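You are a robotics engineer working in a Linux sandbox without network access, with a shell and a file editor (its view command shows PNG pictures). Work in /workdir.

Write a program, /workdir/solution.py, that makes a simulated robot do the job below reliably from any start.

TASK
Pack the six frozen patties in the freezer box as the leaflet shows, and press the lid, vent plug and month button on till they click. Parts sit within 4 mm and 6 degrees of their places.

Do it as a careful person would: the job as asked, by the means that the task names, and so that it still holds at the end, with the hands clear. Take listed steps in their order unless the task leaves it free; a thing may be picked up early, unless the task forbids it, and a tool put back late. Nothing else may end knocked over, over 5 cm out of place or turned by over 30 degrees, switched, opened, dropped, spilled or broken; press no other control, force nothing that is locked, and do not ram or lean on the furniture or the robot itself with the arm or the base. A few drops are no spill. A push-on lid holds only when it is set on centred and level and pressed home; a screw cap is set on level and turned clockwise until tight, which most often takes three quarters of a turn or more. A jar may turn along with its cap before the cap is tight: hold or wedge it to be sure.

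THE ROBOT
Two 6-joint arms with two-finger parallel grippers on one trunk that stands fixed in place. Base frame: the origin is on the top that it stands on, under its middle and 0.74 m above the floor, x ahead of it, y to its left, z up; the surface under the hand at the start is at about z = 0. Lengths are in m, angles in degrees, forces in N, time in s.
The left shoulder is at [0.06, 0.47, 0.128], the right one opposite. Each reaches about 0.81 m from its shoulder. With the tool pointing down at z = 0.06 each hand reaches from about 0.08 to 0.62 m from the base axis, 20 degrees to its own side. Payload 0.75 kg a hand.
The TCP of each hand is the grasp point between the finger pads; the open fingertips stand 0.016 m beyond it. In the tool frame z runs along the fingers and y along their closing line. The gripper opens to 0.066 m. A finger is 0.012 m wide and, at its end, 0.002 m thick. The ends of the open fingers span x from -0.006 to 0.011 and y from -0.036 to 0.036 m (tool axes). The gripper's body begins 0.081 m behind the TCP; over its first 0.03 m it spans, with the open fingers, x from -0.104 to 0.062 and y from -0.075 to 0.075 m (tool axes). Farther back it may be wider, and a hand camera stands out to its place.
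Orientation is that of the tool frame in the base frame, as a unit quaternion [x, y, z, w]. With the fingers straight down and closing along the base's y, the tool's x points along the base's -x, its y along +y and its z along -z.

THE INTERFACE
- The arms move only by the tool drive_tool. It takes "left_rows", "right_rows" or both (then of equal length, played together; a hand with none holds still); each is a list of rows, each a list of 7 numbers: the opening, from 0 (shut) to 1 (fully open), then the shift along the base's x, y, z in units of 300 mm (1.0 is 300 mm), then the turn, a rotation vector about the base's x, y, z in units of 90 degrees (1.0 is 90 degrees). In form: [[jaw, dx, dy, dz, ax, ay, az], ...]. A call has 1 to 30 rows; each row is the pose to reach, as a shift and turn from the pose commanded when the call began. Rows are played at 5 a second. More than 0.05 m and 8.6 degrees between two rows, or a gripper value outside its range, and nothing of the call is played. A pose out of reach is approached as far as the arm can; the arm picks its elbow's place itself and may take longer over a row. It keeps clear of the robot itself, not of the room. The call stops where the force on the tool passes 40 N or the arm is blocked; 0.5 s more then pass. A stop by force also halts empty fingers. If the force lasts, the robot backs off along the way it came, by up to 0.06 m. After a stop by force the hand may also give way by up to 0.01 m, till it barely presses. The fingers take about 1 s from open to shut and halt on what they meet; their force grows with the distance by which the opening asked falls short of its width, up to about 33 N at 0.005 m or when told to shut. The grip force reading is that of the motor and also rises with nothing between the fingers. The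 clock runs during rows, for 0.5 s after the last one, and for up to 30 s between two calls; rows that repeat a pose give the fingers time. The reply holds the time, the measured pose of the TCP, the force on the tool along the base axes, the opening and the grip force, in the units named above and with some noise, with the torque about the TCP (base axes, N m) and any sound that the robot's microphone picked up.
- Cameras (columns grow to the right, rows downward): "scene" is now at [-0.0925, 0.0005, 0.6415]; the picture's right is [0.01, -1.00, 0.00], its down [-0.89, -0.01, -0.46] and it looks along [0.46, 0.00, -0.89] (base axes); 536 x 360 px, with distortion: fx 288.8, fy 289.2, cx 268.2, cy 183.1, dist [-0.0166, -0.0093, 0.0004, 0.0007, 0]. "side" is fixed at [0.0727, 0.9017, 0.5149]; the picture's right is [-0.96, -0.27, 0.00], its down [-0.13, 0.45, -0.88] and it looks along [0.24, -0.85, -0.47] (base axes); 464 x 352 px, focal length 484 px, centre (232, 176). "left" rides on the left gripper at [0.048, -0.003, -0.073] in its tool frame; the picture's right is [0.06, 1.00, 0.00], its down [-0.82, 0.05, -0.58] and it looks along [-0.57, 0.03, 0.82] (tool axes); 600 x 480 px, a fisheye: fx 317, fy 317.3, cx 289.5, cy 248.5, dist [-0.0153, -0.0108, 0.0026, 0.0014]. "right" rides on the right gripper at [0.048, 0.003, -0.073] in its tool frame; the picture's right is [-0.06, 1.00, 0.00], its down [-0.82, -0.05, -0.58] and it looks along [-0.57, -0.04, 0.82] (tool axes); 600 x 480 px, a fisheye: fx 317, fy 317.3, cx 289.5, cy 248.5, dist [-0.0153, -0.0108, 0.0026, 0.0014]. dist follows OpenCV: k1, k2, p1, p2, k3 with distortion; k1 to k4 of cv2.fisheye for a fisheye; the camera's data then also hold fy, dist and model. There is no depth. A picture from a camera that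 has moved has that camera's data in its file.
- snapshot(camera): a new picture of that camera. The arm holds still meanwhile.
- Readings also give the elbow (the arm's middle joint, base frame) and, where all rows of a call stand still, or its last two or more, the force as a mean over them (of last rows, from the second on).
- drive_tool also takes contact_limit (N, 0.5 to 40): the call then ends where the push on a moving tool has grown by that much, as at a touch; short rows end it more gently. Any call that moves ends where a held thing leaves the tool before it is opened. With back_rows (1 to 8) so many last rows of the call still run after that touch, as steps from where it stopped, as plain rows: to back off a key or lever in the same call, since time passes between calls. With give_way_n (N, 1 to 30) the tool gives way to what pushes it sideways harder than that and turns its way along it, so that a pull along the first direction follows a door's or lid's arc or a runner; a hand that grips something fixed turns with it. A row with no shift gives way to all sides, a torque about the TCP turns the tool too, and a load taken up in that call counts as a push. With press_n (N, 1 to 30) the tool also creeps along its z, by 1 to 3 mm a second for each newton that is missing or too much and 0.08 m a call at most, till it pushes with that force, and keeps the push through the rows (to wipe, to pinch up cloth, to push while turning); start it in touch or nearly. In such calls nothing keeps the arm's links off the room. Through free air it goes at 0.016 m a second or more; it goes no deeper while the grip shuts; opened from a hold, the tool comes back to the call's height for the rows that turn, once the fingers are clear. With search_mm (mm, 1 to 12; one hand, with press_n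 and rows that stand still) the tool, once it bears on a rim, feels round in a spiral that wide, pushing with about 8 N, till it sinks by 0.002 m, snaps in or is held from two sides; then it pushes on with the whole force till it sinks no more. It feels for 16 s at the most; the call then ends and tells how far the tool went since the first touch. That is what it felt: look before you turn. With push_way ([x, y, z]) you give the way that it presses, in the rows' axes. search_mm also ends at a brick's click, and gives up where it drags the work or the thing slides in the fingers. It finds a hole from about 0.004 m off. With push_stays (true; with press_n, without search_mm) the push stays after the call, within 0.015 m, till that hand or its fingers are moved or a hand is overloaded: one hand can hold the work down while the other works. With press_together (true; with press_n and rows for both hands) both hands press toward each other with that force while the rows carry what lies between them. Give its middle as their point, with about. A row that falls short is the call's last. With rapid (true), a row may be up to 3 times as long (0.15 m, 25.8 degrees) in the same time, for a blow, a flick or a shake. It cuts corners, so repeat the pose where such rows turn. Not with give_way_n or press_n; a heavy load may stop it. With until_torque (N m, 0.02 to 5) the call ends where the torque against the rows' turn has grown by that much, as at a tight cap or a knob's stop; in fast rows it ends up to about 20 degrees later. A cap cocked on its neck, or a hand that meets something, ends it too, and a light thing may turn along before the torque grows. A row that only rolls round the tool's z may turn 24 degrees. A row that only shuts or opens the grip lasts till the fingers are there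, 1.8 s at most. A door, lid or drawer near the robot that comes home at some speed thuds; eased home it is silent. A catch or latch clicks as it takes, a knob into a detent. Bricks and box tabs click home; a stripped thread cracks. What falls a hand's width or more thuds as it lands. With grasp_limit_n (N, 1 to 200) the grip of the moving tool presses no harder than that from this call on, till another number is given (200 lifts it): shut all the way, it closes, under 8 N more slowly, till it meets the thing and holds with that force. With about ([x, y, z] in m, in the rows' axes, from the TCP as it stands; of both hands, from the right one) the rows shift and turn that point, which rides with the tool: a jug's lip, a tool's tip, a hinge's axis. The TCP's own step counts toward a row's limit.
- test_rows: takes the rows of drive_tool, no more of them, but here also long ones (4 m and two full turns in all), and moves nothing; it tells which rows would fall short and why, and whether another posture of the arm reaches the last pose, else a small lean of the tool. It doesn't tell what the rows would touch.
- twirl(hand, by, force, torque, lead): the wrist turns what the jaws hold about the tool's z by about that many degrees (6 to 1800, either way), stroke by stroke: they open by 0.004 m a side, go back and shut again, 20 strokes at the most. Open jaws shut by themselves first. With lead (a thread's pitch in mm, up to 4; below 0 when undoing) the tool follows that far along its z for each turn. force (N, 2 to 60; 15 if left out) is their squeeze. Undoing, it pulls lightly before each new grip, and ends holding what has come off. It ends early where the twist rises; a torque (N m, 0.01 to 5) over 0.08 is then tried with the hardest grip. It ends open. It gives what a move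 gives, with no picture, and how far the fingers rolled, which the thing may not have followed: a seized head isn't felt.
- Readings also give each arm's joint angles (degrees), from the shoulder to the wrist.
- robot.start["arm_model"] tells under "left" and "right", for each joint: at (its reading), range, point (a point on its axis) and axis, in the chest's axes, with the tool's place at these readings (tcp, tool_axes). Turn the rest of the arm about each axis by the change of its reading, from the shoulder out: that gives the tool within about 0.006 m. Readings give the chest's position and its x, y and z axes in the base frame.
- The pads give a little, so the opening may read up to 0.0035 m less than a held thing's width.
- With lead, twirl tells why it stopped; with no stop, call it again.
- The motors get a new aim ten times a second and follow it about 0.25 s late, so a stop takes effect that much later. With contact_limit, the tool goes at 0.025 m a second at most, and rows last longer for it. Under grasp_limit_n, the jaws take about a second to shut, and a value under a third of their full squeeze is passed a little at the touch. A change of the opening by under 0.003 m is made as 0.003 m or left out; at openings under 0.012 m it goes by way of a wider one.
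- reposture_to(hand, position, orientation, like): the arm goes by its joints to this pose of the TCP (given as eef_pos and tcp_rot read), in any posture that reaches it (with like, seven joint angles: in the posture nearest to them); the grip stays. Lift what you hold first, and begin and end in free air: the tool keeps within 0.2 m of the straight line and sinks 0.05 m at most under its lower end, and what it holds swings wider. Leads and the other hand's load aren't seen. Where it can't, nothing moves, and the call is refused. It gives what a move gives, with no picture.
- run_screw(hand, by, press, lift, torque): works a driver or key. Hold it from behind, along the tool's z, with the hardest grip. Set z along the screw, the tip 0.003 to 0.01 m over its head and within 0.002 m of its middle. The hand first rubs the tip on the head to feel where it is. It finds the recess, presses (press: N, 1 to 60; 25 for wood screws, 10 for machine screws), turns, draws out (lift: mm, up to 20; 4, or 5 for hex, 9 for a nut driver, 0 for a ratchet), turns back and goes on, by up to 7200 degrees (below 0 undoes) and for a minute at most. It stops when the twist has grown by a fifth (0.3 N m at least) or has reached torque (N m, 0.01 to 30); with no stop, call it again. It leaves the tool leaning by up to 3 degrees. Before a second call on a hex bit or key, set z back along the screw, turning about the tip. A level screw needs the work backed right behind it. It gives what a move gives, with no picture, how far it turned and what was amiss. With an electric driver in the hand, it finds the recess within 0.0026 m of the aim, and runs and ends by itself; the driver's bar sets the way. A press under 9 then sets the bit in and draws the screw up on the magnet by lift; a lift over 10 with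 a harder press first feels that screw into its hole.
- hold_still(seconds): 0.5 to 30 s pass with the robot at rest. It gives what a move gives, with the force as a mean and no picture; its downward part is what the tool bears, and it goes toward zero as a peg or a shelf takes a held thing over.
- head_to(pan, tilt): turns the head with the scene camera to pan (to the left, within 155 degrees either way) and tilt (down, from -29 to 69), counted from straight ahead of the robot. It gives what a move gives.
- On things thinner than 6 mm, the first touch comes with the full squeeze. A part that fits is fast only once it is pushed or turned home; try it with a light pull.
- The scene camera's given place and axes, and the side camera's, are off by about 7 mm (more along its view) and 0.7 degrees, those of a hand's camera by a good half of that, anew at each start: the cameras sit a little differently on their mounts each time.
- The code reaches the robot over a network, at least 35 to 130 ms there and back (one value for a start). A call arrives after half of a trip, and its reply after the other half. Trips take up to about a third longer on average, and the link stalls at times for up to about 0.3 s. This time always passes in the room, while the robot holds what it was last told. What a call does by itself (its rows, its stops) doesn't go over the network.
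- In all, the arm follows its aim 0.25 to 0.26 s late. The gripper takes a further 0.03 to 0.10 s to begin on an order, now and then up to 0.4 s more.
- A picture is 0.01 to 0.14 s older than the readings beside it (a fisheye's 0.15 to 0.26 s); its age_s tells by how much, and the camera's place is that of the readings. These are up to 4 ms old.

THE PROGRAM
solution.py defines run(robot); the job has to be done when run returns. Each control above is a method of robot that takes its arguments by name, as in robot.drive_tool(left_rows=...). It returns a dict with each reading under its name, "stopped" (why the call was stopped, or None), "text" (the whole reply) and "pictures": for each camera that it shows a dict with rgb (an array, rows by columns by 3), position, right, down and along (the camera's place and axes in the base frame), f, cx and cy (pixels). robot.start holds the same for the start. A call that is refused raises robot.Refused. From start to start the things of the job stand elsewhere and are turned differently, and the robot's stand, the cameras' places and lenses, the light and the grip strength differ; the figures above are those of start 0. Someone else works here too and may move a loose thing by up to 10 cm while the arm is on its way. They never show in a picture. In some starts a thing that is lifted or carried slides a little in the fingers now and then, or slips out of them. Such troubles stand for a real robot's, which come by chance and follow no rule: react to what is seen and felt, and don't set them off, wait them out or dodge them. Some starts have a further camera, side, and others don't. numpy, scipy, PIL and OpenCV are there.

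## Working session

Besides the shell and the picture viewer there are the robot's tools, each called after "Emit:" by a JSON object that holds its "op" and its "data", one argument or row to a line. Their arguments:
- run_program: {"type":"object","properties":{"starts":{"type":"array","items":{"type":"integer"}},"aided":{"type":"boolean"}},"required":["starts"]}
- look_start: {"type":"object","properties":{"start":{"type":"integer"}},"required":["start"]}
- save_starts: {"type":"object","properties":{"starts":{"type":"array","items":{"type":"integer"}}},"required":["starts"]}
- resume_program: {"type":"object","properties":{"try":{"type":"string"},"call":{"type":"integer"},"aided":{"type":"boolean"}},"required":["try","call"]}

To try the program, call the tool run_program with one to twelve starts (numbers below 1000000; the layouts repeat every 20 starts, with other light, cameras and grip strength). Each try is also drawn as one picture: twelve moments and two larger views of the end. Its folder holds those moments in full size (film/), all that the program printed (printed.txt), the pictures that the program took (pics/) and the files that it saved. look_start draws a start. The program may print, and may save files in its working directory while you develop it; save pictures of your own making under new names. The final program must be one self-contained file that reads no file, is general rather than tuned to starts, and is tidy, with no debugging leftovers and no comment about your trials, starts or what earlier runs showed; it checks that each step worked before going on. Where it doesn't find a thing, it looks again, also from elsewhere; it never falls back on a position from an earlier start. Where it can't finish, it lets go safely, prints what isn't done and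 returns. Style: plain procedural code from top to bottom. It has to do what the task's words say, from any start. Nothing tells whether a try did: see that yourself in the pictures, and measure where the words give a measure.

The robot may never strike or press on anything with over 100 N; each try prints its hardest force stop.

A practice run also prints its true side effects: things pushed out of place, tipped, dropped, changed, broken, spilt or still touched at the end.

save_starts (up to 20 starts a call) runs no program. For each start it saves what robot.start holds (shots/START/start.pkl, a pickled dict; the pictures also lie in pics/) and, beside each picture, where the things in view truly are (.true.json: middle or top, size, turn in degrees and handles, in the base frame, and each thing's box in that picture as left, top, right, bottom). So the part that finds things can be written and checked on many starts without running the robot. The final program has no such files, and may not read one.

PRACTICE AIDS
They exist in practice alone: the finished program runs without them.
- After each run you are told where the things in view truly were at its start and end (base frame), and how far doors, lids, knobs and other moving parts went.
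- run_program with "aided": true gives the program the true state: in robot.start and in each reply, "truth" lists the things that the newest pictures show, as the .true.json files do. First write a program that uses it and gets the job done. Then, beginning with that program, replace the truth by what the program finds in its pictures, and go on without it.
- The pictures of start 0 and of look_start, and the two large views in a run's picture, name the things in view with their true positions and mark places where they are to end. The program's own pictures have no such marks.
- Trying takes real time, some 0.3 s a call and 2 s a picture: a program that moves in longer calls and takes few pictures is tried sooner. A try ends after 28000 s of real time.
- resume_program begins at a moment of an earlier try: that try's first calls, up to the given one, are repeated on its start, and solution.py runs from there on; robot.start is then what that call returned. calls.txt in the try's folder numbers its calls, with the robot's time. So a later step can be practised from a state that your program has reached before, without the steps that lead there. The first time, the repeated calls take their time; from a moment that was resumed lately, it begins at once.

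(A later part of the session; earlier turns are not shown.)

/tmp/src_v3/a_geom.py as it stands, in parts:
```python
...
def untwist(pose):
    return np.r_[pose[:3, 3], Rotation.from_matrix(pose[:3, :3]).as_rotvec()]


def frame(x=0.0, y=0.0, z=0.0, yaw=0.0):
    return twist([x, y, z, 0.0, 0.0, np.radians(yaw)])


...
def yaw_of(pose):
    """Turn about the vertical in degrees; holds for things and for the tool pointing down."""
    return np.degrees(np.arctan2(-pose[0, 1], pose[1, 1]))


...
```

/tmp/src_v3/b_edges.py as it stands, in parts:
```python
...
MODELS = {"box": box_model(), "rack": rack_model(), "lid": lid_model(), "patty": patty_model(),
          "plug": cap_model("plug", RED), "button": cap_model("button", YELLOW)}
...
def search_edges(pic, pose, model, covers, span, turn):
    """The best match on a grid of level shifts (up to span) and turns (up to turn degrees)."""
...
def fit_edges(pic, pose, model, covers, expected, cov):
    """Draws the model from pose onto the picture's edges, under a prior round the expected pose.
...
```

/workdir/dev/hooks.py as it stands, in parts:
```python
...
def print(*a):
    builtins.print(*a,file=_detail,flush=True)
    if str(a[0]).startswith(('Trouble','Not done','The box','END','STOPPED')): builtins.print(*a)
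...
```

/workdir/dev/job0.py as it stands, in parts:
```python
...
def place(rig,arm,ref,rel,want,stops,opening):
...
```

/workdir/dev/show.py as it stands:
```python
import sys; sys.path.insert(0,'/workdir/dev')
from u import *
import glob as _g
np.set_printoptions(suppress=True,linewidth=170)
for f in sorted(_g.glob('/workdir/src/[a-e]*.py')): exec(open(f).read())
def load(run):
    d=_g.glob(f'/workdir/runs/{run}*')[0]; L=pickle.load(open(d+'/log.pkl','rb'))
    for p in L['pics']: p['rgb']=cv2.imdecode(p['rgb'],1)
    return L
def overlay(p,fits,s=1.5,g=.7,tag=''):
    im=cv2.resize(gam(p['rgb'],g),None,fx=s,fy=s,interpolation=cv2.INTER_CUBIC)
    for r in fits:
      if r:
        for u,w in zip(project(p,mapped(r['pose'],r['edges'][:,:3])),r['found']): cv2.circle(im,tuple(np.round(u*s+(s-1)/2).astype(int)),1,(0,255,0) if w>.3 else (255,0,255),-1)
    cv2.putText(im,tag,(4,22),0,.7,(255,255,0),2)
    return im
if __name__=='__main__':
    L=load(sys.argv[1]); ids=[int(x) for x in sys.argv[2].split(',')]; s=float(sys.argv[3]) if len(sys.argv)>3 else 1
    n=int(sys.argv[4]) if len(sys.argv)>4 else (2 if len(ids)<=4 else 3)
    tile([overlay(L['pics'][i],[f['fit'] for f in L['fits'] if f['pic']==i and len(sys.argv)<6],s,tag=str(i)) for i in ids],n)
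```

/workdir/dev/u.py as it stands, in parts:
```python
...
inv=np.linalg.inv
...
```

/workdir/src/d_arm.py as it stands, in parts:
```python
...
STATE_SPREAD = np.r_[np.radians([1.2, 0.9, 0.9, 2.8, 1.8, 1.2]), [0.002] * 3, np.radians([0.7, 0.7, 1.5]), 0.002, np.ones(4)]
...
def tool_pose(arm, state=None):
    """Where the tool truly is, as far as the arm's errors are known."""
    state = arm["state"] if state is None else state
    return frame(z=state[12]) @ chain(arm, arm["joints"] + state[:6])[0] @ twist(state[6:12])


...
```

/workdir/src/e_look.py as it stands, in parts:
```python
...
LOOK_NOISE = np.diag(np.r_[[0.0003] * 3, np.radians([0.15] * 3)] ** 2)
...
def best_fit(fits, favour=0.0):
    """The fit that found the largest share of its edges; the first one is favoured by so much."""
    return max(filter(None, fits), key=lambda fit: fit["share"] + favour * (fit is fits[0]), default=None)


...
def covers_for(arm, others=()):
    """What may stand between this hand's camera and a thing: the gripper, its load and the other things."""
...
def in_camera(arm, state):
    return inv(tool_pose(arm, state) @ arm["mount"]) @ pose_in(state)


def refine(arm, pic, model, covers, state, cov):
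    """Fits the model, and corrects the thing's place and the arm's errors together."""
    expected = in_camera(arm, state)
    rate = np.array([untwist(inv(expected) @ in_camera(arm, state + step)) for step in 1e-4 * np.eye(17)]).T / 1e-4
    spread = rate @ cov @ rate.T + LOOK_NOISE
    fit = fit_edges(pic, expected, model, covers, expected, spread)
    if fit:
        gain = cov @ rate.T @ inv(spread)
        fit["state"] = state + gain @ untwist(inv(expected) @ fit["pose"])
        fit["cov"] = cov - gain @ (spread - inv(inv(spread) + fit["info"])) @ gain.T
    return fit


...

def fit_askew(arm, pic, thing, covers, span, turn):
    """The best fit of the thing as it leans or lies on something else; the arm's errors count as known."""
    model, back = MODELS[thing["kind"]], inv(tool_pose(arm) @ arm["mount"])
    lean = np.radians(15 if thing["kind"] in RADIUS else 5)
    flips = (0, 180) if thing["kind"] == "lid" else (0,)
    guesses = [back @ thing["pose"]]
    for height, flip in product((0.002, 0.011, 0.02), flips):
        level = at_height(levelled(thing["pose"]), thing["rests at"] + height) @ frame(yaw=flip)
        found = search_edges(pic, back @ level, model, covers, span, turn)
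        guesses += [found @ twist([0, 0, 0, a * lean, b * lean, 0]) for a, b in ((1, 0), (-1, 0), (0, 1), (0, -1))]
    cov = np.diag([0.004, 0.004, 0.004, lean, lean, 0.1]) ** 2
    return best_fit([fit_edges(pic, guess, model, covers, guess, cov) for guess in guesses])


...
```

View /workdir/v.png

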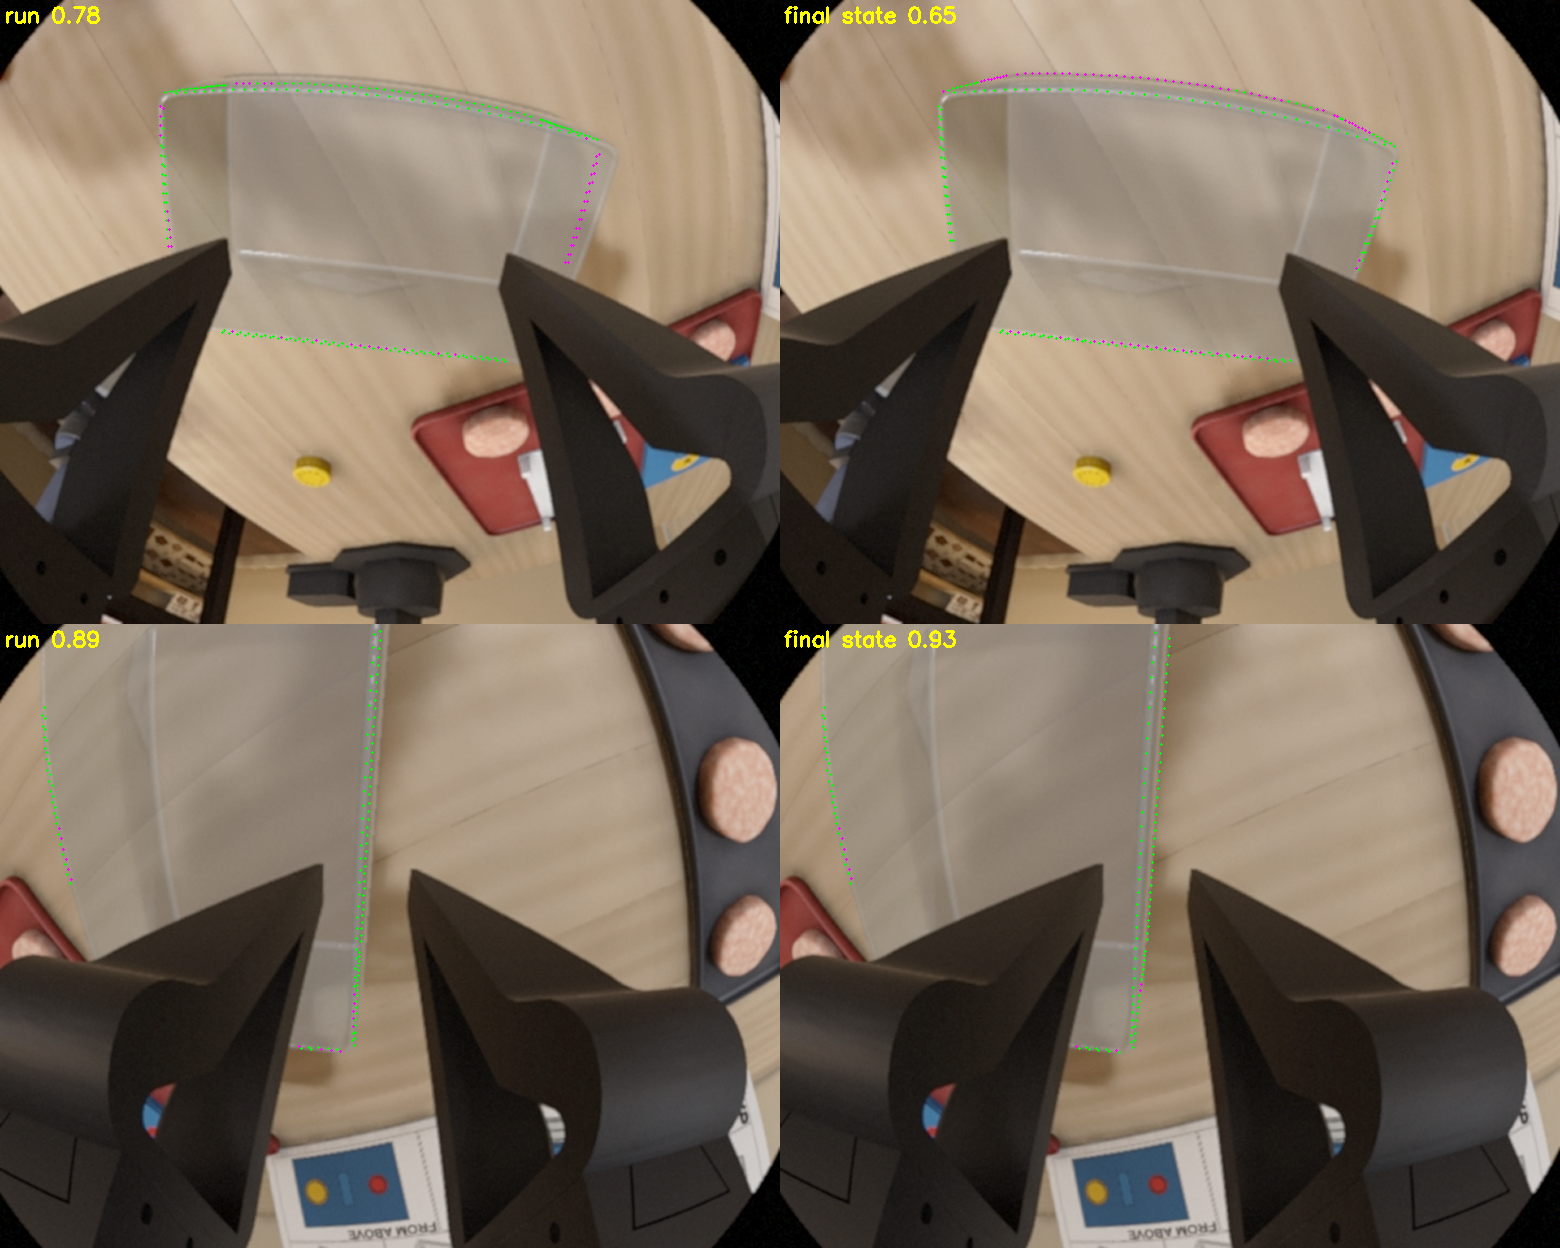

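```bash
cd /workdir && cp -r src /tmp/src_v4 && python3 - <<'E'
p='/workdir/src/e_look.py'; s=open(p).read()
old=s[s.index('def refine('):s.index('def fit_askew(')]
new='''def refine(arm, pic, model, covers, state, cov, start=None):
    """Fits the model, and corrects the thing's place and the arm's errors together."""
    expected = in_camera(arm, state)
    rate = np.array([untwist(inv(expected) @ in_camera(arm, state + step)) for step in 1e-4 * np.eye(17)]).T / 1e-4
    spread = rate @ cov @ rate.T + LOOK_NOISE
    fit = fit_edges(pic, expected if start is None else start, model, covers, expected, spread)
    if fit:
        gain = cov @ rate.T @ inv(spread)
        fit["state"] = state + gain @ untwist(inv(expected) @ fit["pose"])
        fit["cov"] = cov - gain @ (spread - inv(inv(spread) + fit["info"])) @ gain.T
    return fit


def fit_level(arm, pic, thing, covers, span, turn, cov, guesses):
    """The best fit of the thing as it stands level at its usual height, within span and turn of its last place.

    The search begins from each of the guesses at the arm's errors; cov tells how well these are known.
    """
    model, cov = MODELS[thing["kind"]], block_diag(cov[:13, :13], np.diag([0.01, 0.01, thing["height spread"], 0.05]) ** 2)
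    flips = (0, 180) if thing["kind"] == "lid" and span > 0.02 else (0,)
    fits = []
    for flip, guess in product(flips, guesses):
        start = inv(tool_pose(arm, guess) @ arm["mount"]) @ thing["pose"] @ frame(yaw=flip)
        start = search_edges(pic, start, model, covers, span, turn)
        found = tool_pose(arm) @ arm["mount"] @ start
        state = np.r_[arm["state"][:13], found[:2, 3], thing["rests at"], np.radians(yaw_of(found))]
        fits.append(refine(arm, pic, model, covers, state, cov, start))
    return best_fit(fits)


'''
open('/tmp/e_new.py','w').write('from scipy.linalg import block_diag\n'+new)
E
cat > dev/t15.py <<'E'
from show import *
import glob,time
exec(open('/tmp/e_new.py').read())
def draws(arm,cov,n):
    g=np.zeros((n,17)); g[:,:13]=np.random.default_rng(0).multivariate_normal(np.zeros(13),cov[:13,:13],n); return arm['state']+g
L=load('022_start132')
for i in (3,4,5,6,8,9,14,18):
    f=[f for f in L['fits'] if f['pic']==i and not f['what'].startswith('held')][0]; pic=L['pics'][i]
    arm,thing,span,others,k=pickle.loads(f['before'])
    search=(arm,pic,thing,covers_for(arm,others),span,min(10,400*span))
    cov=arm['cov']+np.diag(STATE_SPREAD**2)*(0.5 if i>3 else 0)
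    t=time.time(); R=[fit_level(*search,cov,[g]) for g in [arm['state'],*draws(arm,cov,24)]]; t=time.time()-t
    b=best_fit(R)
    print(i,f['what'],'%.2f'%f['fit']['share'],'t %.2f'%(t/25),[round(r['share'],2) if r else 0 for r in R],np.round(np.degrees(b['state'][:6]),1),np.round(b['state'][[6,7,8,12]]*1e3,1))
E
cd dev; python3 t15.py | sed 's/np.float64//g;s/[()]//g'
```

```text
3 box 0.78 t 0.24 [0.77, 0.51, 0.51, 0.77, 0.58, 0.77, 0.65, 0.77, 0.58, 0.77, 0.77, 0.33, 0.77, 0.77, 0.77, 0.48, 0.57, 0.77, 0.65, 0.75, 0.65, 0.74, 0.65, 0.77, 0.74] [ 0.2 -0.6 -0.4 -1.3  2.2 -0. ] [-0.2  0.3 -0.9  0.9]
4 box 0.80 t 0.19 [0.8, 0.83, 0.82, 0.87, 0.91, 0.84, 0.82, 0.8, 0.91, 0.86, 0.83, 0.89, 0.83, 0.83, 0.83, 0.86, 0.91, 0.88, 0.87, 0.2, 0.63, 0.87, 0.84, 0.5, 0.85] [-0.3 -0.1 -0.3  0.   0.  -0.2] [-0.7  1.1 -0.9  0.9]
5 box 0.89 t 0.04 [0.88, 0.72, 0.88, 0.88, 0.7, 0.88, 0.05, 0.88, 0.08, 0.83, 0.7, 0.72, 0.88, 0.48, 0.92, 0.92, 0.08, 0.86, 0.69, 0.02, 0.37, 0.82, 0.05, 0.04, 0.06] [-0.5 -0.2 -0.1  0.9  0.2 -0.3] [ 1.8  2.3 -0.7  0.7]
6 box 0.60 t 0.18 [0.9, 0.9, 0.91, 0.66, 0.89, 0.9, 0.65, 0.9, 0.9, 0.9, 0.91, 0.75, 0.91, 0.9, 0.9, 0.9, 0.9, 0.59, 0.9, 0.5, 0.9, 0.91, 0.76, 0.66, 0.65] [-0.6 -0.   0.   1.7 -0.4 -0.7] [ 2.   2.5 -1.4  1.3]
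8 rack 0.68 t 0.24 [0.79, 0.79, 0.79, 0.79, 0.79, 0.79, 0.79, 0.79, 0.79, 0.79, 0.79, 0.79, 0.79, 0.79, 0.79, 0.79, 0.79, 0.79, 0.79, 0.79, 0.79, 0.79, 0.79, 0.79, 0.79] [-0.3  0.2  0.   0.9 -0.5 -0.5] [ 1.9  2.7 -1.6  1.4]
9 rack 0.73 t 0.06 [0.72, 0.72, 0.72, 0.72, 0.61, 0.62, 0.72, 0.72, 0.35, 0.72, 0.72, 0.72, 0.72, 0.72, 0.72, 0.72, 0.36, 0.72, 0.72, 0.39, 0.1, 0.6, 0.72, 0.72, 0.72] [-0.1 -0.2  0.4  0.8 -0.6 -0.6] [ 1.8  2.8 -0.9  0.8]
14 box 0.65 t 0.07 [0.87, 0.87, 0.87, 0.61, 0.87, 0.55, 0.44, 0.87, 0.54, 0.87, 0.87, 0.61, 0.88, 0.87, 0.87, 0.87, 0.55, 0.6, 0.87, 0.61, 0.53, 0.55, 0.62, 0.61, 0.61] [-0.9 -0.2  0.4  1.3 -1.  -0.5] [ 1.8  2.7 -2.   1.8]
18 rack 0.76 t 0.16 [0.83, 0.83, 0.83, 0.83, 0.83, 0.83, 0.83, 0.83, 0.83, 0.83, 0.83, 0.83, 0.83, 0.83, 0.83, 0.83, 0.8, 0.83, 0.83, 0.34, 0.32, 0.83, 0.83, 0.83, 0.83] [-0.5 -0.2  0.6  0.7  0.4 -0.4] [ 1.5  2.3 -1.9  1.8]
```

```bash
cd /workdir && wc -l src/*.py && cat src/a_geom.py src/b_edges.py
```

```text
  177 src/a_geom.py
  241 src/b_edges.py
   90 src/c_find.py
  286 src/d_arm.py
  164 src/e_look.py
  477 src/f_job.py
 1435 total
from itertools import product

import cv2
import numpy as np
from numpy.linalg import inv, norm
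from scipy.spatial import ConvexHull
from scipy.spatial.transform import Rotation

# ---------------------------------------------------------------- poses

UP = np.array([0.0, 0.0, 1.0])
FINGERS_DOWN = np.diag([-1.0, 1.0, -1.0, 1.0])


def twist(d):
    """The pose with shift d[:3] and rotation vector d[3:]."""
    pose = np.eye(4)
    pose[:3, :3] = cv2.Rodrigues(np.array(d[3:6], float))[0]
    pose[:3, 3] = d[:3]
    return pose


def untwist(pose):
    return np.r_[pose[:3, 3], Rotation.from_matrix(pose[:3, :3]).as_rotvec()]


def frame(x=0.0, y=0.0, z=0.0, yaw=0.0):
    return twist([x, y, z, 0.0, 0.0, np.radians(yaw)])


def from_axes(axes, position):
    return twist(np.r_[position, Rotation.from_matrix(np.array(axes).T).as_rotvec()])


def gap(goal, pose):
    """Shift and turn, in base axes, that take pose to goal."""
    turn = Rotation.from_matrix(goal[:3, :3] @ pose[:3, :3].T).as_rotvec()
    return np.r_[goal[:3, 3] - pose[:3, 3], turn]


def shifted(pose, d):
    """The pose shifted by d[:3] and turned by d[3:], both in base axes."""
    out = pose.copy()
    out[:3, 3] += d[:3]
    if len(d) > 3:
        out[:3, :3] = Rotation.from_rotvec(d[3:]).as_matrix() @ pose[:3, :3]
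    return out


def at_height(pose, z):
    return shifted(pose, [0, 0, z - pose[2, 3]])


def mapped(pose, points):
    return np.asarray(points) @ pose[:3, :3].T + pose[:3, 3]


def yaw_of(pose):
    """Turn about the vertical in degrees; holds for things and for the tool pointing down."""
    return np.degrees(np.arctan2(-pose[0, 1], pose[1, 1]))


def tilt_of(pose):
    return np.degrees(np.arccos(min(1.0, abs(pose[2, 2]))))


def levelled(pose):
    return frame(*pose[:3, 3], yaw_of(pose))


def wrapped(angle, period=360.0):
    return (angle + period / 2) % period - period / 2


def apart(a, b):
    """Level distance between two poses."""
    return norm(a[:2, 3] - b[:2, 3])


# ---------------------------------------------------------------- cameras


def camera_pose(pic):
    return from_axes([pic["right"], pic["down"], pic["along"]], pic["position"])


def project(pic, points):
    """Pixels of points given in the camera's frame."""
    x, y, z = points[..., 0], points[..., 1], points[..., 2]
    k = pic.get("dist", np.zeros(5))
    if pic.get("model") == "fisheye":
        r = np.hypot(x, y) + 1e-12
        t = np.minimum(np.arctan2(r, z), 1.5)
        t2 = t * t
        scale = t * (1 + t2 * (k[0] + t2 * (k[1] + t2 * (k[2] + t2 * k[3])))) / r
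        a, b = x * scale, y * scale
    else:
        a, b = x / np.maximum(z, 1e-3), y / np.maximum(z, 1e-3)
        r2 = np.minimum(a * a + b * b, 2.5)
        scale = 1 + r2 * (k[0] + r2 * (k[1] + r2 * k[4]))
        a, b = (a * scale + 2 * k[2] * a * b + k[3] * (r2 + 2 * a * a),
                b * scale + k[2] * (r2 + 2 * b * b) + 2 * k[3] * a * b)
    return np.stack([pic["f"] * a + pic["cx"], pic.get("fy", pic["f"]) * b + pic["cy"]], -1)


def in_picture(pic, uv, margin=4):
    rows, cols = pic["rgb"].shape[:2]
    ok = (uv[..., 0] > margin) & (uv[..., 0] < cols - 1 - margin)
    ok &= (uv[..., 1] > margin) & (uv[..., 1] < rows - 1 - margin)
    if pic.get("model") == "fisheye":
        ok &= np.hypot(uv[..., 0] - pic["cx"], uv[..., 1] - pic["cy"]) < pic["f"]
    return ok


def sample(image, uv):
    """The image's values at a two-dimensional array of pixels."""
    uv = uv.astype(np.float32)
    return cv2.remap(image, uv[..., 0], uv[..., 1], cv2.INTER_LINEAR, borderMode=cv2.BORDER_REPLICATE)


def smooth(pic, sigma=0.7):
    key = ("smooth", sigma)
    if key not in pic:
        pic[key] = cv2.GaussianBlur(pic["rgb"].astype(np.float32), (0, 0), sigma)
    return pic[key]


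# ---------------------------------------------------------------- solids that hide what lies behind them


def solid(points, grow=0.0):
    """The planes that bound the convex hull of the points."""
    planes = np.unique(np.round(ConvexHull(points).equations, 7), axis=0)
    planes[:, 3] -= grow
    return planes


def block(cx, cy, hx, hy, z0, z1, grow=0.0):
    return solid([[cx + a * hx, cy + b * hy, z] for a in (1, -1) for b in (1, -1) for z in (z0, z1)], grow)


def drum(cx, cy, radius, z0, z1, grow=0.0):
    turn = np.arange(16) * np.pi / 8
    return solid([[cx + radius * np.cos(a), cy + radius * np.sin(a), z] for a in turn for z in (z0, z1)], grow)


def blocked(planes, eye, points, reach=1.0):
    """Whether the line from the eye, up to reach times the way to each point, meets the solid."""
    start = planes[:, :3] @ eye + planes[:, 3]
    rate = (points - eye) @ planes[:, :3].T
    t = -start / np.where(abs(rate) < 1e-12, 1e-12, rate)
    return np.maximum(np.where(rate < 0, t, 0).max(1), 0) < np.minimum(np.where(rate >= 0, t, 99).min(1), reach)


def hidden(covers, points):
    """Which points (camera frame) lie behind one of the covers, each a pose and its solids."""
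    out = np.zeros(len(points), bool)
    for pose, solids in covers:
        back = inv(pose)
        local = mapped(back, points)
        for planes in solids:
            out |= blocked(planes, back[:3, 3], local)
    return out


def gripper_solids(opening):
    blade = [[0.008, 0, 0.016], [-0.0023, 0, 0.016], [0.008, 0.002, 0.016], [-0.0023, 0.002, 0.016],
             [-0.0207, 0.005, -0.035], [-0.0207, 0.02, -0.035], [0.0136, 0.0163, -0.015], [0.0136, 0, -0.015],
             [0.016, 0, -0.035], [0.016, 0.02, -0.035]]
    root = [[x, y, z] for y in (0.003, 0.023) for x, z in
            [(0.016, -0.026), (0.027, -0.036), (0.029, -0.046), (0.024, -0.085), (-0.028, -0.085), (-0.028, -0.048),
             (-0.0207, -0.035)]]
    solids = [solid((np.array(part) + [0, opening / 2, 0]) * [1, side, 1], 0.0013)
              for part in (blade, root) for side in (1, -1)]
    return solids + [block(-0.041, 0, 0.069, 0.09, -0.12, -0.079)]


# ---------------------------------------------------------------- edge models
# An edge point is a row: place (3), the normals of the two faces that meet there (3 + 3), and its look.

WHITE, GROOVE, BLUE, SPOT, CLEAR, TOP, BLACK, GLINT, MEAT, RED, YELLOW, CHAMFER = range(12)
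STEP, LINE, ANY = range(3)
# look: weights of red, green and blue; shape of the profile; judged by hue alone; an outline only;
# the contrast that counts half; scatter in pixels; roughness of the edge in metres
LOOKS = np.array([
    [0.0, 0.0, 1.0, STEP, 0, 1, 0.20, 0.5, 0],
    [-0.33, -0.33, -0.33, LINE, 0, 0, 0.03, 1.2, 0],
    [-1.0, 0.0, 1.0, STEP, 0, 1, 0.30, 0.5, 0],
    [1.0, 0.0, -1.0, STEP, 0, 0, 0.50, 0.4, 0],
    [-1.0, 0.0, 1.0, STEP, 1, 1, 0.07, 0.7, 0],
    [0.33, 0.33, 0.33, STEP, 0, 0, 0.08, 1.0, 0],
    [-0.33, -0.33, -0.33, STEP, 0, 0, 0.30, 0.5, 0],
    [-1.0, 0.0, 1.0, LINE, 1, 0, 0.025, 0.7, 0],
    [0.0, 0.0, 0.0, ANY, 0, 1, 0.15, 0.8, 0.0007],
    [1.0, -1.0, 0.0, STEP, 0, 1, 0.20, 0.6, 0],
    [0.0, 1.0, -1.0, STEP, 0, 1, 0.20, 0.6, 0],
    [0.0, 0.0, 0.0, ANY, 0, 0, 0.09, 0.6, 0],
])


def line_edge(a, b, first, second, look, step=0.004, trim=0.003):
    a, b = np.array(a, float), np.array(b, float)
    length = norm(b - a)
    count = max(2, int((length - 2 * trim) / step + 1.41))
    share = np.linspace(trim / length, 1 - trim / length, count)[:, None]
    return np.c_[a + (b - a) * share, np.tile(np.r_[first, second, look], (count, 1))]


def square_edge(cx, cy, hx, hy, z, face, look, trim=0.003):
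    sides = []
    for s in (1, -1):
        sides.append(line_edge([cx + s * hx, cy - hy, z], [cx + s * hx, cy + hy, z], face, [s, 0, 0], look, trim=trim))
        sides.append(line_edge([cx - hx, cy + s * hy, z], [cx + hx, cy + s * hy, z], face, [0, s, 0], look, trim=trim))
    return np.vstack(sides)


def upright_edges(cx, cy, hx, hy, z0, z1, look):
    return np.vstack([line_edge([cx + a * hx, cy + b * hy, z0], [cx + a * hx, cy + b * hy, z1], [a, 0, 0], [0, b, 0], look)
                      for a in (1, -1) for b in (1, -1)])


def circle_edge(cx, cy, radius, z, face, look, count=36):
    turn = np.arange(count) * 2 * np.pi / count
    out = np.c_[np.cos(turn), np.sin(turn), np.zeros(count)]
    return np.c_[out * radius + [cx, cy, z], np.tile(face, (count, 1)), out, np.full(count, look)]


# Sizes of the parts. A rack's and a round part's origin is the middle of its underside,
# the box's the middle of its rim and the lid's the middle of its top face.
BOX_X, BOX_Y, BOX_HEIGHT, BOX_WALL, BOX_FLOOR = 0.086, 0.055, 0.073, 0.003, 0.004
RACK_X, RACK_Y, RACK_HEIGHT, RACK_PLATE = 0.0815, 0.0505, 0.022, 0.004
RING_X, RING_RADIUS = 0.0435, 0.0305
LID_X, LID_Y, LID_DEPTH, LID_HANDLE, LID_PLATE = 0.09, 0.059, 0.012, 0.017, 0.004
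PEG_X = {"plug": -0.0544, "button": 0.0544}
SPOT_RADIUS = {"plug": 0.015, "button": 0.021}
RADIUS = {"patty": 0.0266, "plug": 0.012, "button": 0.018}
HEIGHT = {"patty": 0.016, "plug": 0.0145, "button": 0.0145}


def rack_model():
    edges = [square_edge(0, 0, RACK_X, RACK_Y, RACK_PLATE, UP, WHITE, 0.01),
             square_edge(0, 0, RACK_X, RACK_Y, 0, -UP, WHITE, 0.01),
             square_edge(0, 0, 0.0037, 0.0275, RACK_HEIGHT, UP, TOP, 0.002)]
    solids = [block(0, 0, 0.004, 0.028, 0, RACK_HEIGHT)]
    for a in (1, -1):
        edges.append(circle_edge(a * RING_X, 0, RING_RADIUS, RACK_PLATE + 0.0005, UP, GROOVE))
        for b in (1, -1):
            post = (a * (RACK_X - 0.004), b * (RACK_Y - 0.004), 0.004, 0.004)
            edges += [square_edge(*post, RACK_HEIGHT, UP, WHITE, 0.002), upright_edges(*post, RACK_PLATE, RACK_HEIGHT, WHITE)]
            solids.append(block(*post, 0, RACK_HEIGHT))
    return {"edges": np.vstack(edges), "solids": solids + [block(0, 0, RACK_X, RACK_Y, 0, RACK_PLATE)]}


def lid_model():
    edges = [square_edge(0, 0, LID_X, LID_Y, 0, UP, BLUE), square_edge(0, 0, LID_X, LID_Y, -LID_DEPTH, -UP, BLUE)]
    edges += [circle_edge(PEG_X[kind], 0, SPOT_RADIUS[kind], 0, UP, SPOT, 32) for kind in PEG_X]
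    return {"edges": np.vstack(edges),
            "solids": [block(0, 0, 0.007, 0.025, 0, LID_HANDLE), block(0, 0, LID_X, LID_Y, -LID_DEPTH, 0)]}


def box_model():
    edges = [square_edge(0, 0, BOX_X, BOX_Y, 0, UP, CLEAR, 0.006),
             square_edge(0, 0, BOX_X, BOX_Y, -BOX_HEIGHT, -UP, CLEAR, 0.006),
             upright_edges(0, 0, BOX_X - 0.0006, BOX_Y - 0.0006, -BOX_HEIGHT, 0, CLEAR),
             square_edge(0, 0, BOX_X - 0.0012, BOX_Y - 0.0012, 0, UP, GLINT, 0.006)]
    return {"edges": np.vstack(edges), "solids": []}


def patty_model():
    radius, top = RADIUS["patty"], HEIGHT["patty"] - 0.002
    return {"edges": np.vstack([circle_edge(0, 0, radius, top, UP, MEAT, 60), circle_edge(0, 0, radius, 0.002, -UP, MEAT, 60)]),
            "solids": [drum(0, 0, radius, 0.002, top)]}


def cap_model(kind, look):
    """A solid, chamfered top over a skirt that lets some light through."""
    radius, top = RADIUS[kind], HEIGHT[kind]
    shoulder = circle_edge(0, 0, radius, top - 0.0018, UP, CHAMFER, 40)
    edges = [circle_edge(0, 0, radius - 0.0015, top, UP, CHAMFER, 60), shoulder[:, [0, 1, 2, 6, 7, 8, 3, 4, 5, 9]],
             circle_edge(0, 0, radius, top - 0.0018, UP, look, 60), circle_edge(0, 0, radius, 0, -UP, look, 60)]
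    return {"edges": np.vstack(edges), "solids": []}


def finger_model(opening):
    near, far = [0.008, 0, 0.016], [-0.0023, 0, 0.016]
    lines = [(near, far, [0, -1, 1]), (far, [-0.0207, 0.0051, -0.035], [-1, -1, 0]),
             ([0.008, 0.0008, 0.016], [0.0136, 0.0163, -0.015], [0, 1, 1])]
    edges = []
    for side in (1, -1):
        for a, b, out in lines:
            a, b = (np.array([a, b]) + [0, opening / 2, 0]) * [1, side, 1]
            along = (b - a) / norm(b - a)
            face = np.cross(along, np.array(out) * [1, side, 1])
            out = np.cross(face, along)
            face *= np.sign(face @ ([0.048, 0, -0.073] - a))
            edges.append(line_edge(a, b, face / norm(face), out / norm(out), BLACK, 0.0016, 0.002))
    return {"edges": np.vstack(edges), "solids": []}


MODELS = {"box": box_model(), "rack": rack_model(), "lid": lid_model(), "patty": patty_model(),
          "plug": cap_model("plug", RED), "button": cap_model("button", YELLOW)}
COVERS = {kind: [drum(0, 0, RADIUS[kind], 0, HEIGHT[kind], 0.0015)] if kind in RADIUS
          else [planes - [0, 0, 0, 0.0015] for planes in MODELS[kind]["solids"]] for kind in MODELS}
LEAST_SHARE = {"box": 0.5, "rack": 0.45, "lid": 0.6, "patty": 0.75, "plug": 0.5, "button": 0.5}


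# ---------------------------------------------------------------- fitting a model to a picture


def edges_in_view(pic, pose, model, covers):
    """The model's edge points that the camera sees when the thing has this pose in the camera's frame."""
    edges = model["edges"]
    eye = inv(pose)[:3, 3]
    sight = eye - edges[:, :3]
    first, second = (sight * edges[:, 3:6]).sum(1) > 0, (sight * edges[:, 6:9]).sum(1) > 0
    outline = LOOKS[edges[:, 9].astype(int), 5] > 0
    edges, outline = edges[np.where(outline, first != second, first)], outline[np.where(outline, first != second, first)]
    ok = np.ones(len(edges), bool)
    beside = edges[:, :3] + 0.0006 * (edges[:, 3:6] + edges[:, 6:9])
    for planes in model["solids"]:
        ok &= ~blocked(planes, eye, beside, np.where(outline, 2.0, 1.0))
    points = mapped(pose, edges[:, :3])
    return edges[ok & ~hidden(covers, points) & in_picture(pic, project(pic, points))]


def edge_geometry(pic, pose, edges):
    """Pixels, outward normals, and how the pixels move with a small twist of the thing."""
    points, tiny = edges[:, :3], 1e-5
    uv = project(pic, mapped(pose, points))
    rate = np.stack([project(pic, mapped(pose, points + tiny * axis)) - uv for axis in np.eye(3)], -1) / tiny
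    along = np.einsum("nij,nj->ni", rate, np.cross(edges[:, 3:6], edges[:, 6:9]))
    normal = np.c_[-along[:, 1], along[:, 0]] / (norm(along, axis=1)[:, None] + 1e-9)
    outward = edges[:, 3:6] * LOOKS[edges[:, 9].astype(int), 5:6] + edges[:, 6:9]
    normal *= np.sign(np.einsum("ni,nij,nj->n", normal, rate, outward))[:, None]
    return uv, normal, np.concatenate([rate, np.cross(points[:, None, :], rate)], -1)


def contrast(inner, middle, outer, looks):
    """How strongly colours taken across an edge show the edge's look, in units of that look's contrast."""
    shape, hue = looks[..., 3], looks[..., 4] > 0
    level = np.maximum(inner.mean(-1), outer.mean(-1)) + 15
    a, m, b = ((c * looks[..., :3]).sum(-1) / np.where(hue, c.mean(-1) + 15, 1.0) for c in (inner, middle, outer))
    raw = np.where(shape == STEP, a - b, np.where(shape == LINE, m - np.maximum(a, b), norm(inner - outer, axis=-1)))
    return raw, np.maximum(raw / np.where(hue, 1.0, level) / looks[..., 6], 0)


def edge_peaks(pic, uv, normal, looks, reach):
    """For each edge point the likeliest places along its normal (pixels), and their weights."""
    steps = np.arange(-reach - 3, reach + 3.01, 0.5)
    along = np.c_[-normal[:, 1], normal[:, 0]][:, None]
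    spots = uv[:, None] + steps[None, :, None] * normal[:, None]
    colours = sum(sample(smooth(pic), spots + k * along) for k in (-2.4, -0.8, 0.8, 2.4)) / 4
    centre = np.arange(6, len(steps) - 6)
    half = np.where(looks[:, 3] == LINE, 6, 3)[:, None]
    rows = np.arange(len(uv))[:, None]
    raw, strength = contrast(colours[rows, centre - half], colours[:, centre], colours[rows, centre + half], looks[:, None])
    before, here, after = raw[:, :-2], raw[:, 1:-1], raw[:, 2:]
    weight = ((here >= before) & (here > after)) * (strength ** 2 / (1 + strength ** 2))[:, 1:-1]
    place = steps[centre[1:-1]] + 0.25 * np.clip((before - after) / np.minimum(before - 2 * here + after, -1e-9), -1, 1)
    best = np.argsort(-weight, axis=1)[:, :4]
    return place[rows, best], weight[rows, best]


def search_edges(pic, pose, model, covers, span, turn):
    """The best match on a grid of level shifts (up to span) and turns (up to turn degrees)."""
    edges = edges_in_view(pic, pose, model, covers)
    edges = edges[::len(edges) // 120 + 1]
    if len(edges) < 8:
        return pose
    looks = LOOKS[edges[:, 9].astype(int)]
    grid = np.arange(-span, span + 1e-9, max(0.0015, span / 14))
    shifts = np.stack(np.meshgrid(grid, grid, [0.0]), -1).reshape(-1, 1, 3)
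    best_score, best_pose = -1.0, pose
    for yaw in np.linspace(-turn, turn, 2 * int(np.ceil(turn / 2)) + 1):
        turned = pose @ frame(yaw=yaw)
        normal = edge_geometry(pic, turned, edges)[1]
        uv = project(pic, mapped(turned, edges[:, :3] + shifts))
        strength = contrast(*(sample(smooth(pic, 1.6), uv + k * normal) for k in (-4, 0, 4)), looks)[1]
        score = (strength ** 2 / (1 + strength ** 2)).mean(1)
        if score.max() > best_score:
            best_score, best_pose = score.max(), turned @ frame(*shifts[score.argmax(), 0])
    return best_pose


def fit_edges(pic, pose, model, covers, expected, cov):
    """Draws the model from pose onto the picture's edges, under a prior round the expected pose.

    Gives the pose in the camera's frame, the share of edge points that found their edge, their
    number, and the information that the edges alone hold about the pose; None if too little shows.
    """
    prior = inv(cov)
    for reach, widths, starts in ((12, (4, 3, 3, 2, 2, 1.5, 1.2, 1.2), 48), (7, (1.5, 1.2, 1.0), 1), (7, (1.0, 1.0), 1)):
        edges = edges_in_view(pic, pose, model, covers)
        if len(edges) < 12:
            return None
        looks = LOOKS[edges[:, 9].astype(int)]
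        uv, normal, rate = edge_geometry(pic, pose, edges)
        rate = np.einsum("ni,nij->nj", normal, rate)
        rough = looks[:, 8] * norm(rate[:, :3], axis=1)
        place, weight = edge_peaks(pic, uv, normal, looks, reach)
        offset = untwist(inv(expected) @ pose)
        spread = np.linalg.cholesky(inv(prior + rate.T @ rate / len(rate) / 9.0))
        tries = np.random.default_rng(0).normal(size=(starts, 6)) @ spread.T
        tries[0] = 0
        for width in widths:
            near = weight * np.exp(-0.5 * ((place - (tries @ rate.T)[:, :, None]) / np.hypot(width, rough)[:, None]) ** 2)
            found = near.sum(2)
            aim = (near * place).sum(2) / (found + 1e-9)
            trust = found / (found + 0.3) / (looks[:, 7] ** 2 + rough ** 2 + (0.4 * width) ** 2) / 5
            info = (rate.T * trust[:, None]) @ rate
            tries = np.linalg.solve(info + prior, ((trust * aim) @ rate - prior @ offset)[..., None])[..., 0]
        away = tries + offset
        best = np.argmax(np.minimum(found, 1).sum(1) - 0.5 * ((away @ prior) * away).sum(1))
        pose = pose @ twist(tries[best])
    return {"pose": pose, "share": np.mean(found[best] > 0.3), "count": len(edges), "info": info[best],
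            "edges": edges, "found": found[best]}
```

```bash
cd /workdir && cat src/c_find.py
```

```text
# ---------------------------------------------------------------- finding things by colour in the head's picture

CELL = 0.0025
GRID = np.stack(np.meshgrid(np.arange(-0.1, 0.68, CELL), np.arange(-0.72, 0.72, CELL), [0.0], indexing="ij"), -1)[:, :, 0]
# Lowest and highest blueness, pinkness and lightness against the table's wood, and how soft these bounds are.
TINTS = {"wood": ([-0.2, -0.09, -0.7], [0.17, 0.05, 0.45], 0.02),
         "box": ([0.04, -0.04, -0.45], [0.17, 0.06, 0.35], 0.02),
         "rack": ([0.14, -0.04, -0.25], [0.4, 0.11, 1.2], 0.03),
         "patty": ([-0.18, 0.05, -0.35], [0.12, 0.24, 0.8], 0.02),
         "lid": ([0.45, -0.4, -1.1], [1.4, 0.05, 0.3], 0.08),
         "plug": ([-1.1, 0.3, -2.4], [-0.15, 1.1, -0.05], 0.07),
         "button": ([-1.6, -1.5, -0.6], [-0.4, -0.35, 0.8], 0.1)}
LEAST_SCORE = {"rack": 0.6, "lid": 0.5, "patty": 0.67, "plug": 0.6, "button": 0.4}
LEAFLET_HALF_WIDTH = 0.21
HALF_SIZE = {"box": (BOX_X, BOX_Y), "rack": (RACK_X, RACK_Y), "lid": (LID_X, LID_Y)}


def tints_at(pic, height):
    """The picture laid flat at this height, as blueness, pinkness and lightness against the table's wood."""
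    uv = project(pic, mapped(inv(camera_pose(pic)), GRID + height * UP))
    red, green, blue = np.log(sample(smooth(pic), uv) + 6).transpose(2, 0, 1)
    tints, shown = np.dstack([(blue - red) / 2, (blue + red) / 2 - green, green]), in_picture(pic, uv, 0)
    wood = shown & (abs(GRID[..., 0] - 0.22) < 0.2) & (abs(GRID[..., 1]) < 0.2)
    return np.where(shown[..., None], tints - np.median(tints[wood], axis=0), 0)


def likeness(tints, kind):
    low, high, soft = TINTS[kind]
    inside = np.minimum(tints - low, high - tints) / (soft * np.array([1, 1, 4]))
    return np.clip(0.5 + 0.5 * inside.min(-1), 0, 1).astype(np.float32)


def outside(kind, pose, points):
    """How far points lie outside the footprint of a thing; below zero inside."""
    local = mapped(inv(levelled(pose)), points)[..., :2]
    if kind in RADIUS:
        return norm(local, axis=-1) - RADIUS[kind]
    beyond = abs(local) - HALF_SIZE[kind]
    return norm(np.maximum(beyond, 0), axis=-1) + np.minimum(beyond.max(-1), 0)


def band_mean(image, kind, yaw, inner, outer):
    """At each place, the image's mean over a band round the outline of a thing that stands there."""
    steps = np.arange(-48, 49) * CELL
    depth = outside(kind, frame(yaw=yaw), np.stack(np.meshgrid(steps, steps, [0.0], indexing="ij"), -1)[:, :, 0])
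    band = ((depth >= inner) & (depth < outer)).astype(np.float32)
    return cv2.filter2D(image, -1, band / band.sum())


def sightings(pic, kind, height, allowed):
    """The places where the thing's colour fills its outline and ends there, the best first."""
    tints = tints_at(pic, height)
    own = likeness(tints, kind)
    foreign = np.max([likeness(tints, other) for other in (kind, "rack", "lid", "patty")], axis=0)
    yaws, rim = ([0.0], 0.02) if kind in RADIUS else (np.arange(-90.0, 90.0, 6.0), 0.013)
    scores = np.array([band_mean(own, kind, yaw, -0.025, -0.002) * (1 - band_mean(foreign, kind, yaw, 0.005, rim))
                       for yaw in yaws])
    score, found = scores.max(0) * allowed, []
    while len(found) < 8:
        peak = np.unravel_index(cv2.GaussianBlur(score, (0, 0), 1.5).argmax(), score.shape)
        if score[peak] < LEAST_SCORE[kind]:
            break
        found.append(frame(*GRID[peak][:2], height, yaws[scores[:, peak[0], peak[1]].argmax()]))
        score = score * (outside(kind, found[-1], GRID) > 0.02)
    return found


def sight_box(pic, allowed, filled):
    """Fits the box's outline round the likeliest patches of clear plastic and filling; the best fit comes first."""
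    tints = tints_at(pic, BOX_HEIGHT / 2)
    own = np.max([likeness(tints, kind) for kind in (("box", "rack", "patty") if filled else ("box",))], axis=0)
    score = (cv2.GaussianBlur(own, (0, 0), 0.035 / CELL) - 0.8 * cv2.GaussianBlur(own, (0, 0), 0.09 / CELL)) * allowed
    camera, found = camera_pose(pic), []
    for _ in range(2):
        peak = np.unravel_index(score.argmax(), score.shape)
        pose = search_edges(pic, inv(camera) @ frame(*GRID[peak][:2], BOX_HEIGHT), MODELS["box"], [], 0.04, 90)
        fit = fit_edges(pic, pose, MODELS["box"], [], pose, np.diag([0.008, 0.008, 0.004, 0.01, 0.01, 0.1]) ** 2)
        if fit and fit["share"] > 0.25:
            found.append((fit["share"] * score[peak], at_height(levelled(camera @ fit["pose"]), BOX_HEIGHT)))
        score = score * (norm(GRID - GRID[peak], axis=-1) > 0.1)
    return [pose for _, pose in sorted(found, key=lambda entry: -entry[0])]


def sight_leaflet(pic):
    """The middle of the leaflet's foot: where the wide stretch of printed paper at the back begins."""
    tints = tints_at(pic, 0.0)
    paper = np.maximum(likeness(tints, "rack"), likeness(tints, "lid"))
    stripes = cv2.blur(paper, (int(2 * LEAFLET_HALF_WIDTH / CELL), 1)) * (abs(GRID[..., 1]) < 0.25)
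    behind = np.cumsum(stripes[::-1] - 0.4, axis=0)[::-1]
    return GRID[np.unravel_index(behind.argmax(), behind.shape)][:2]
```

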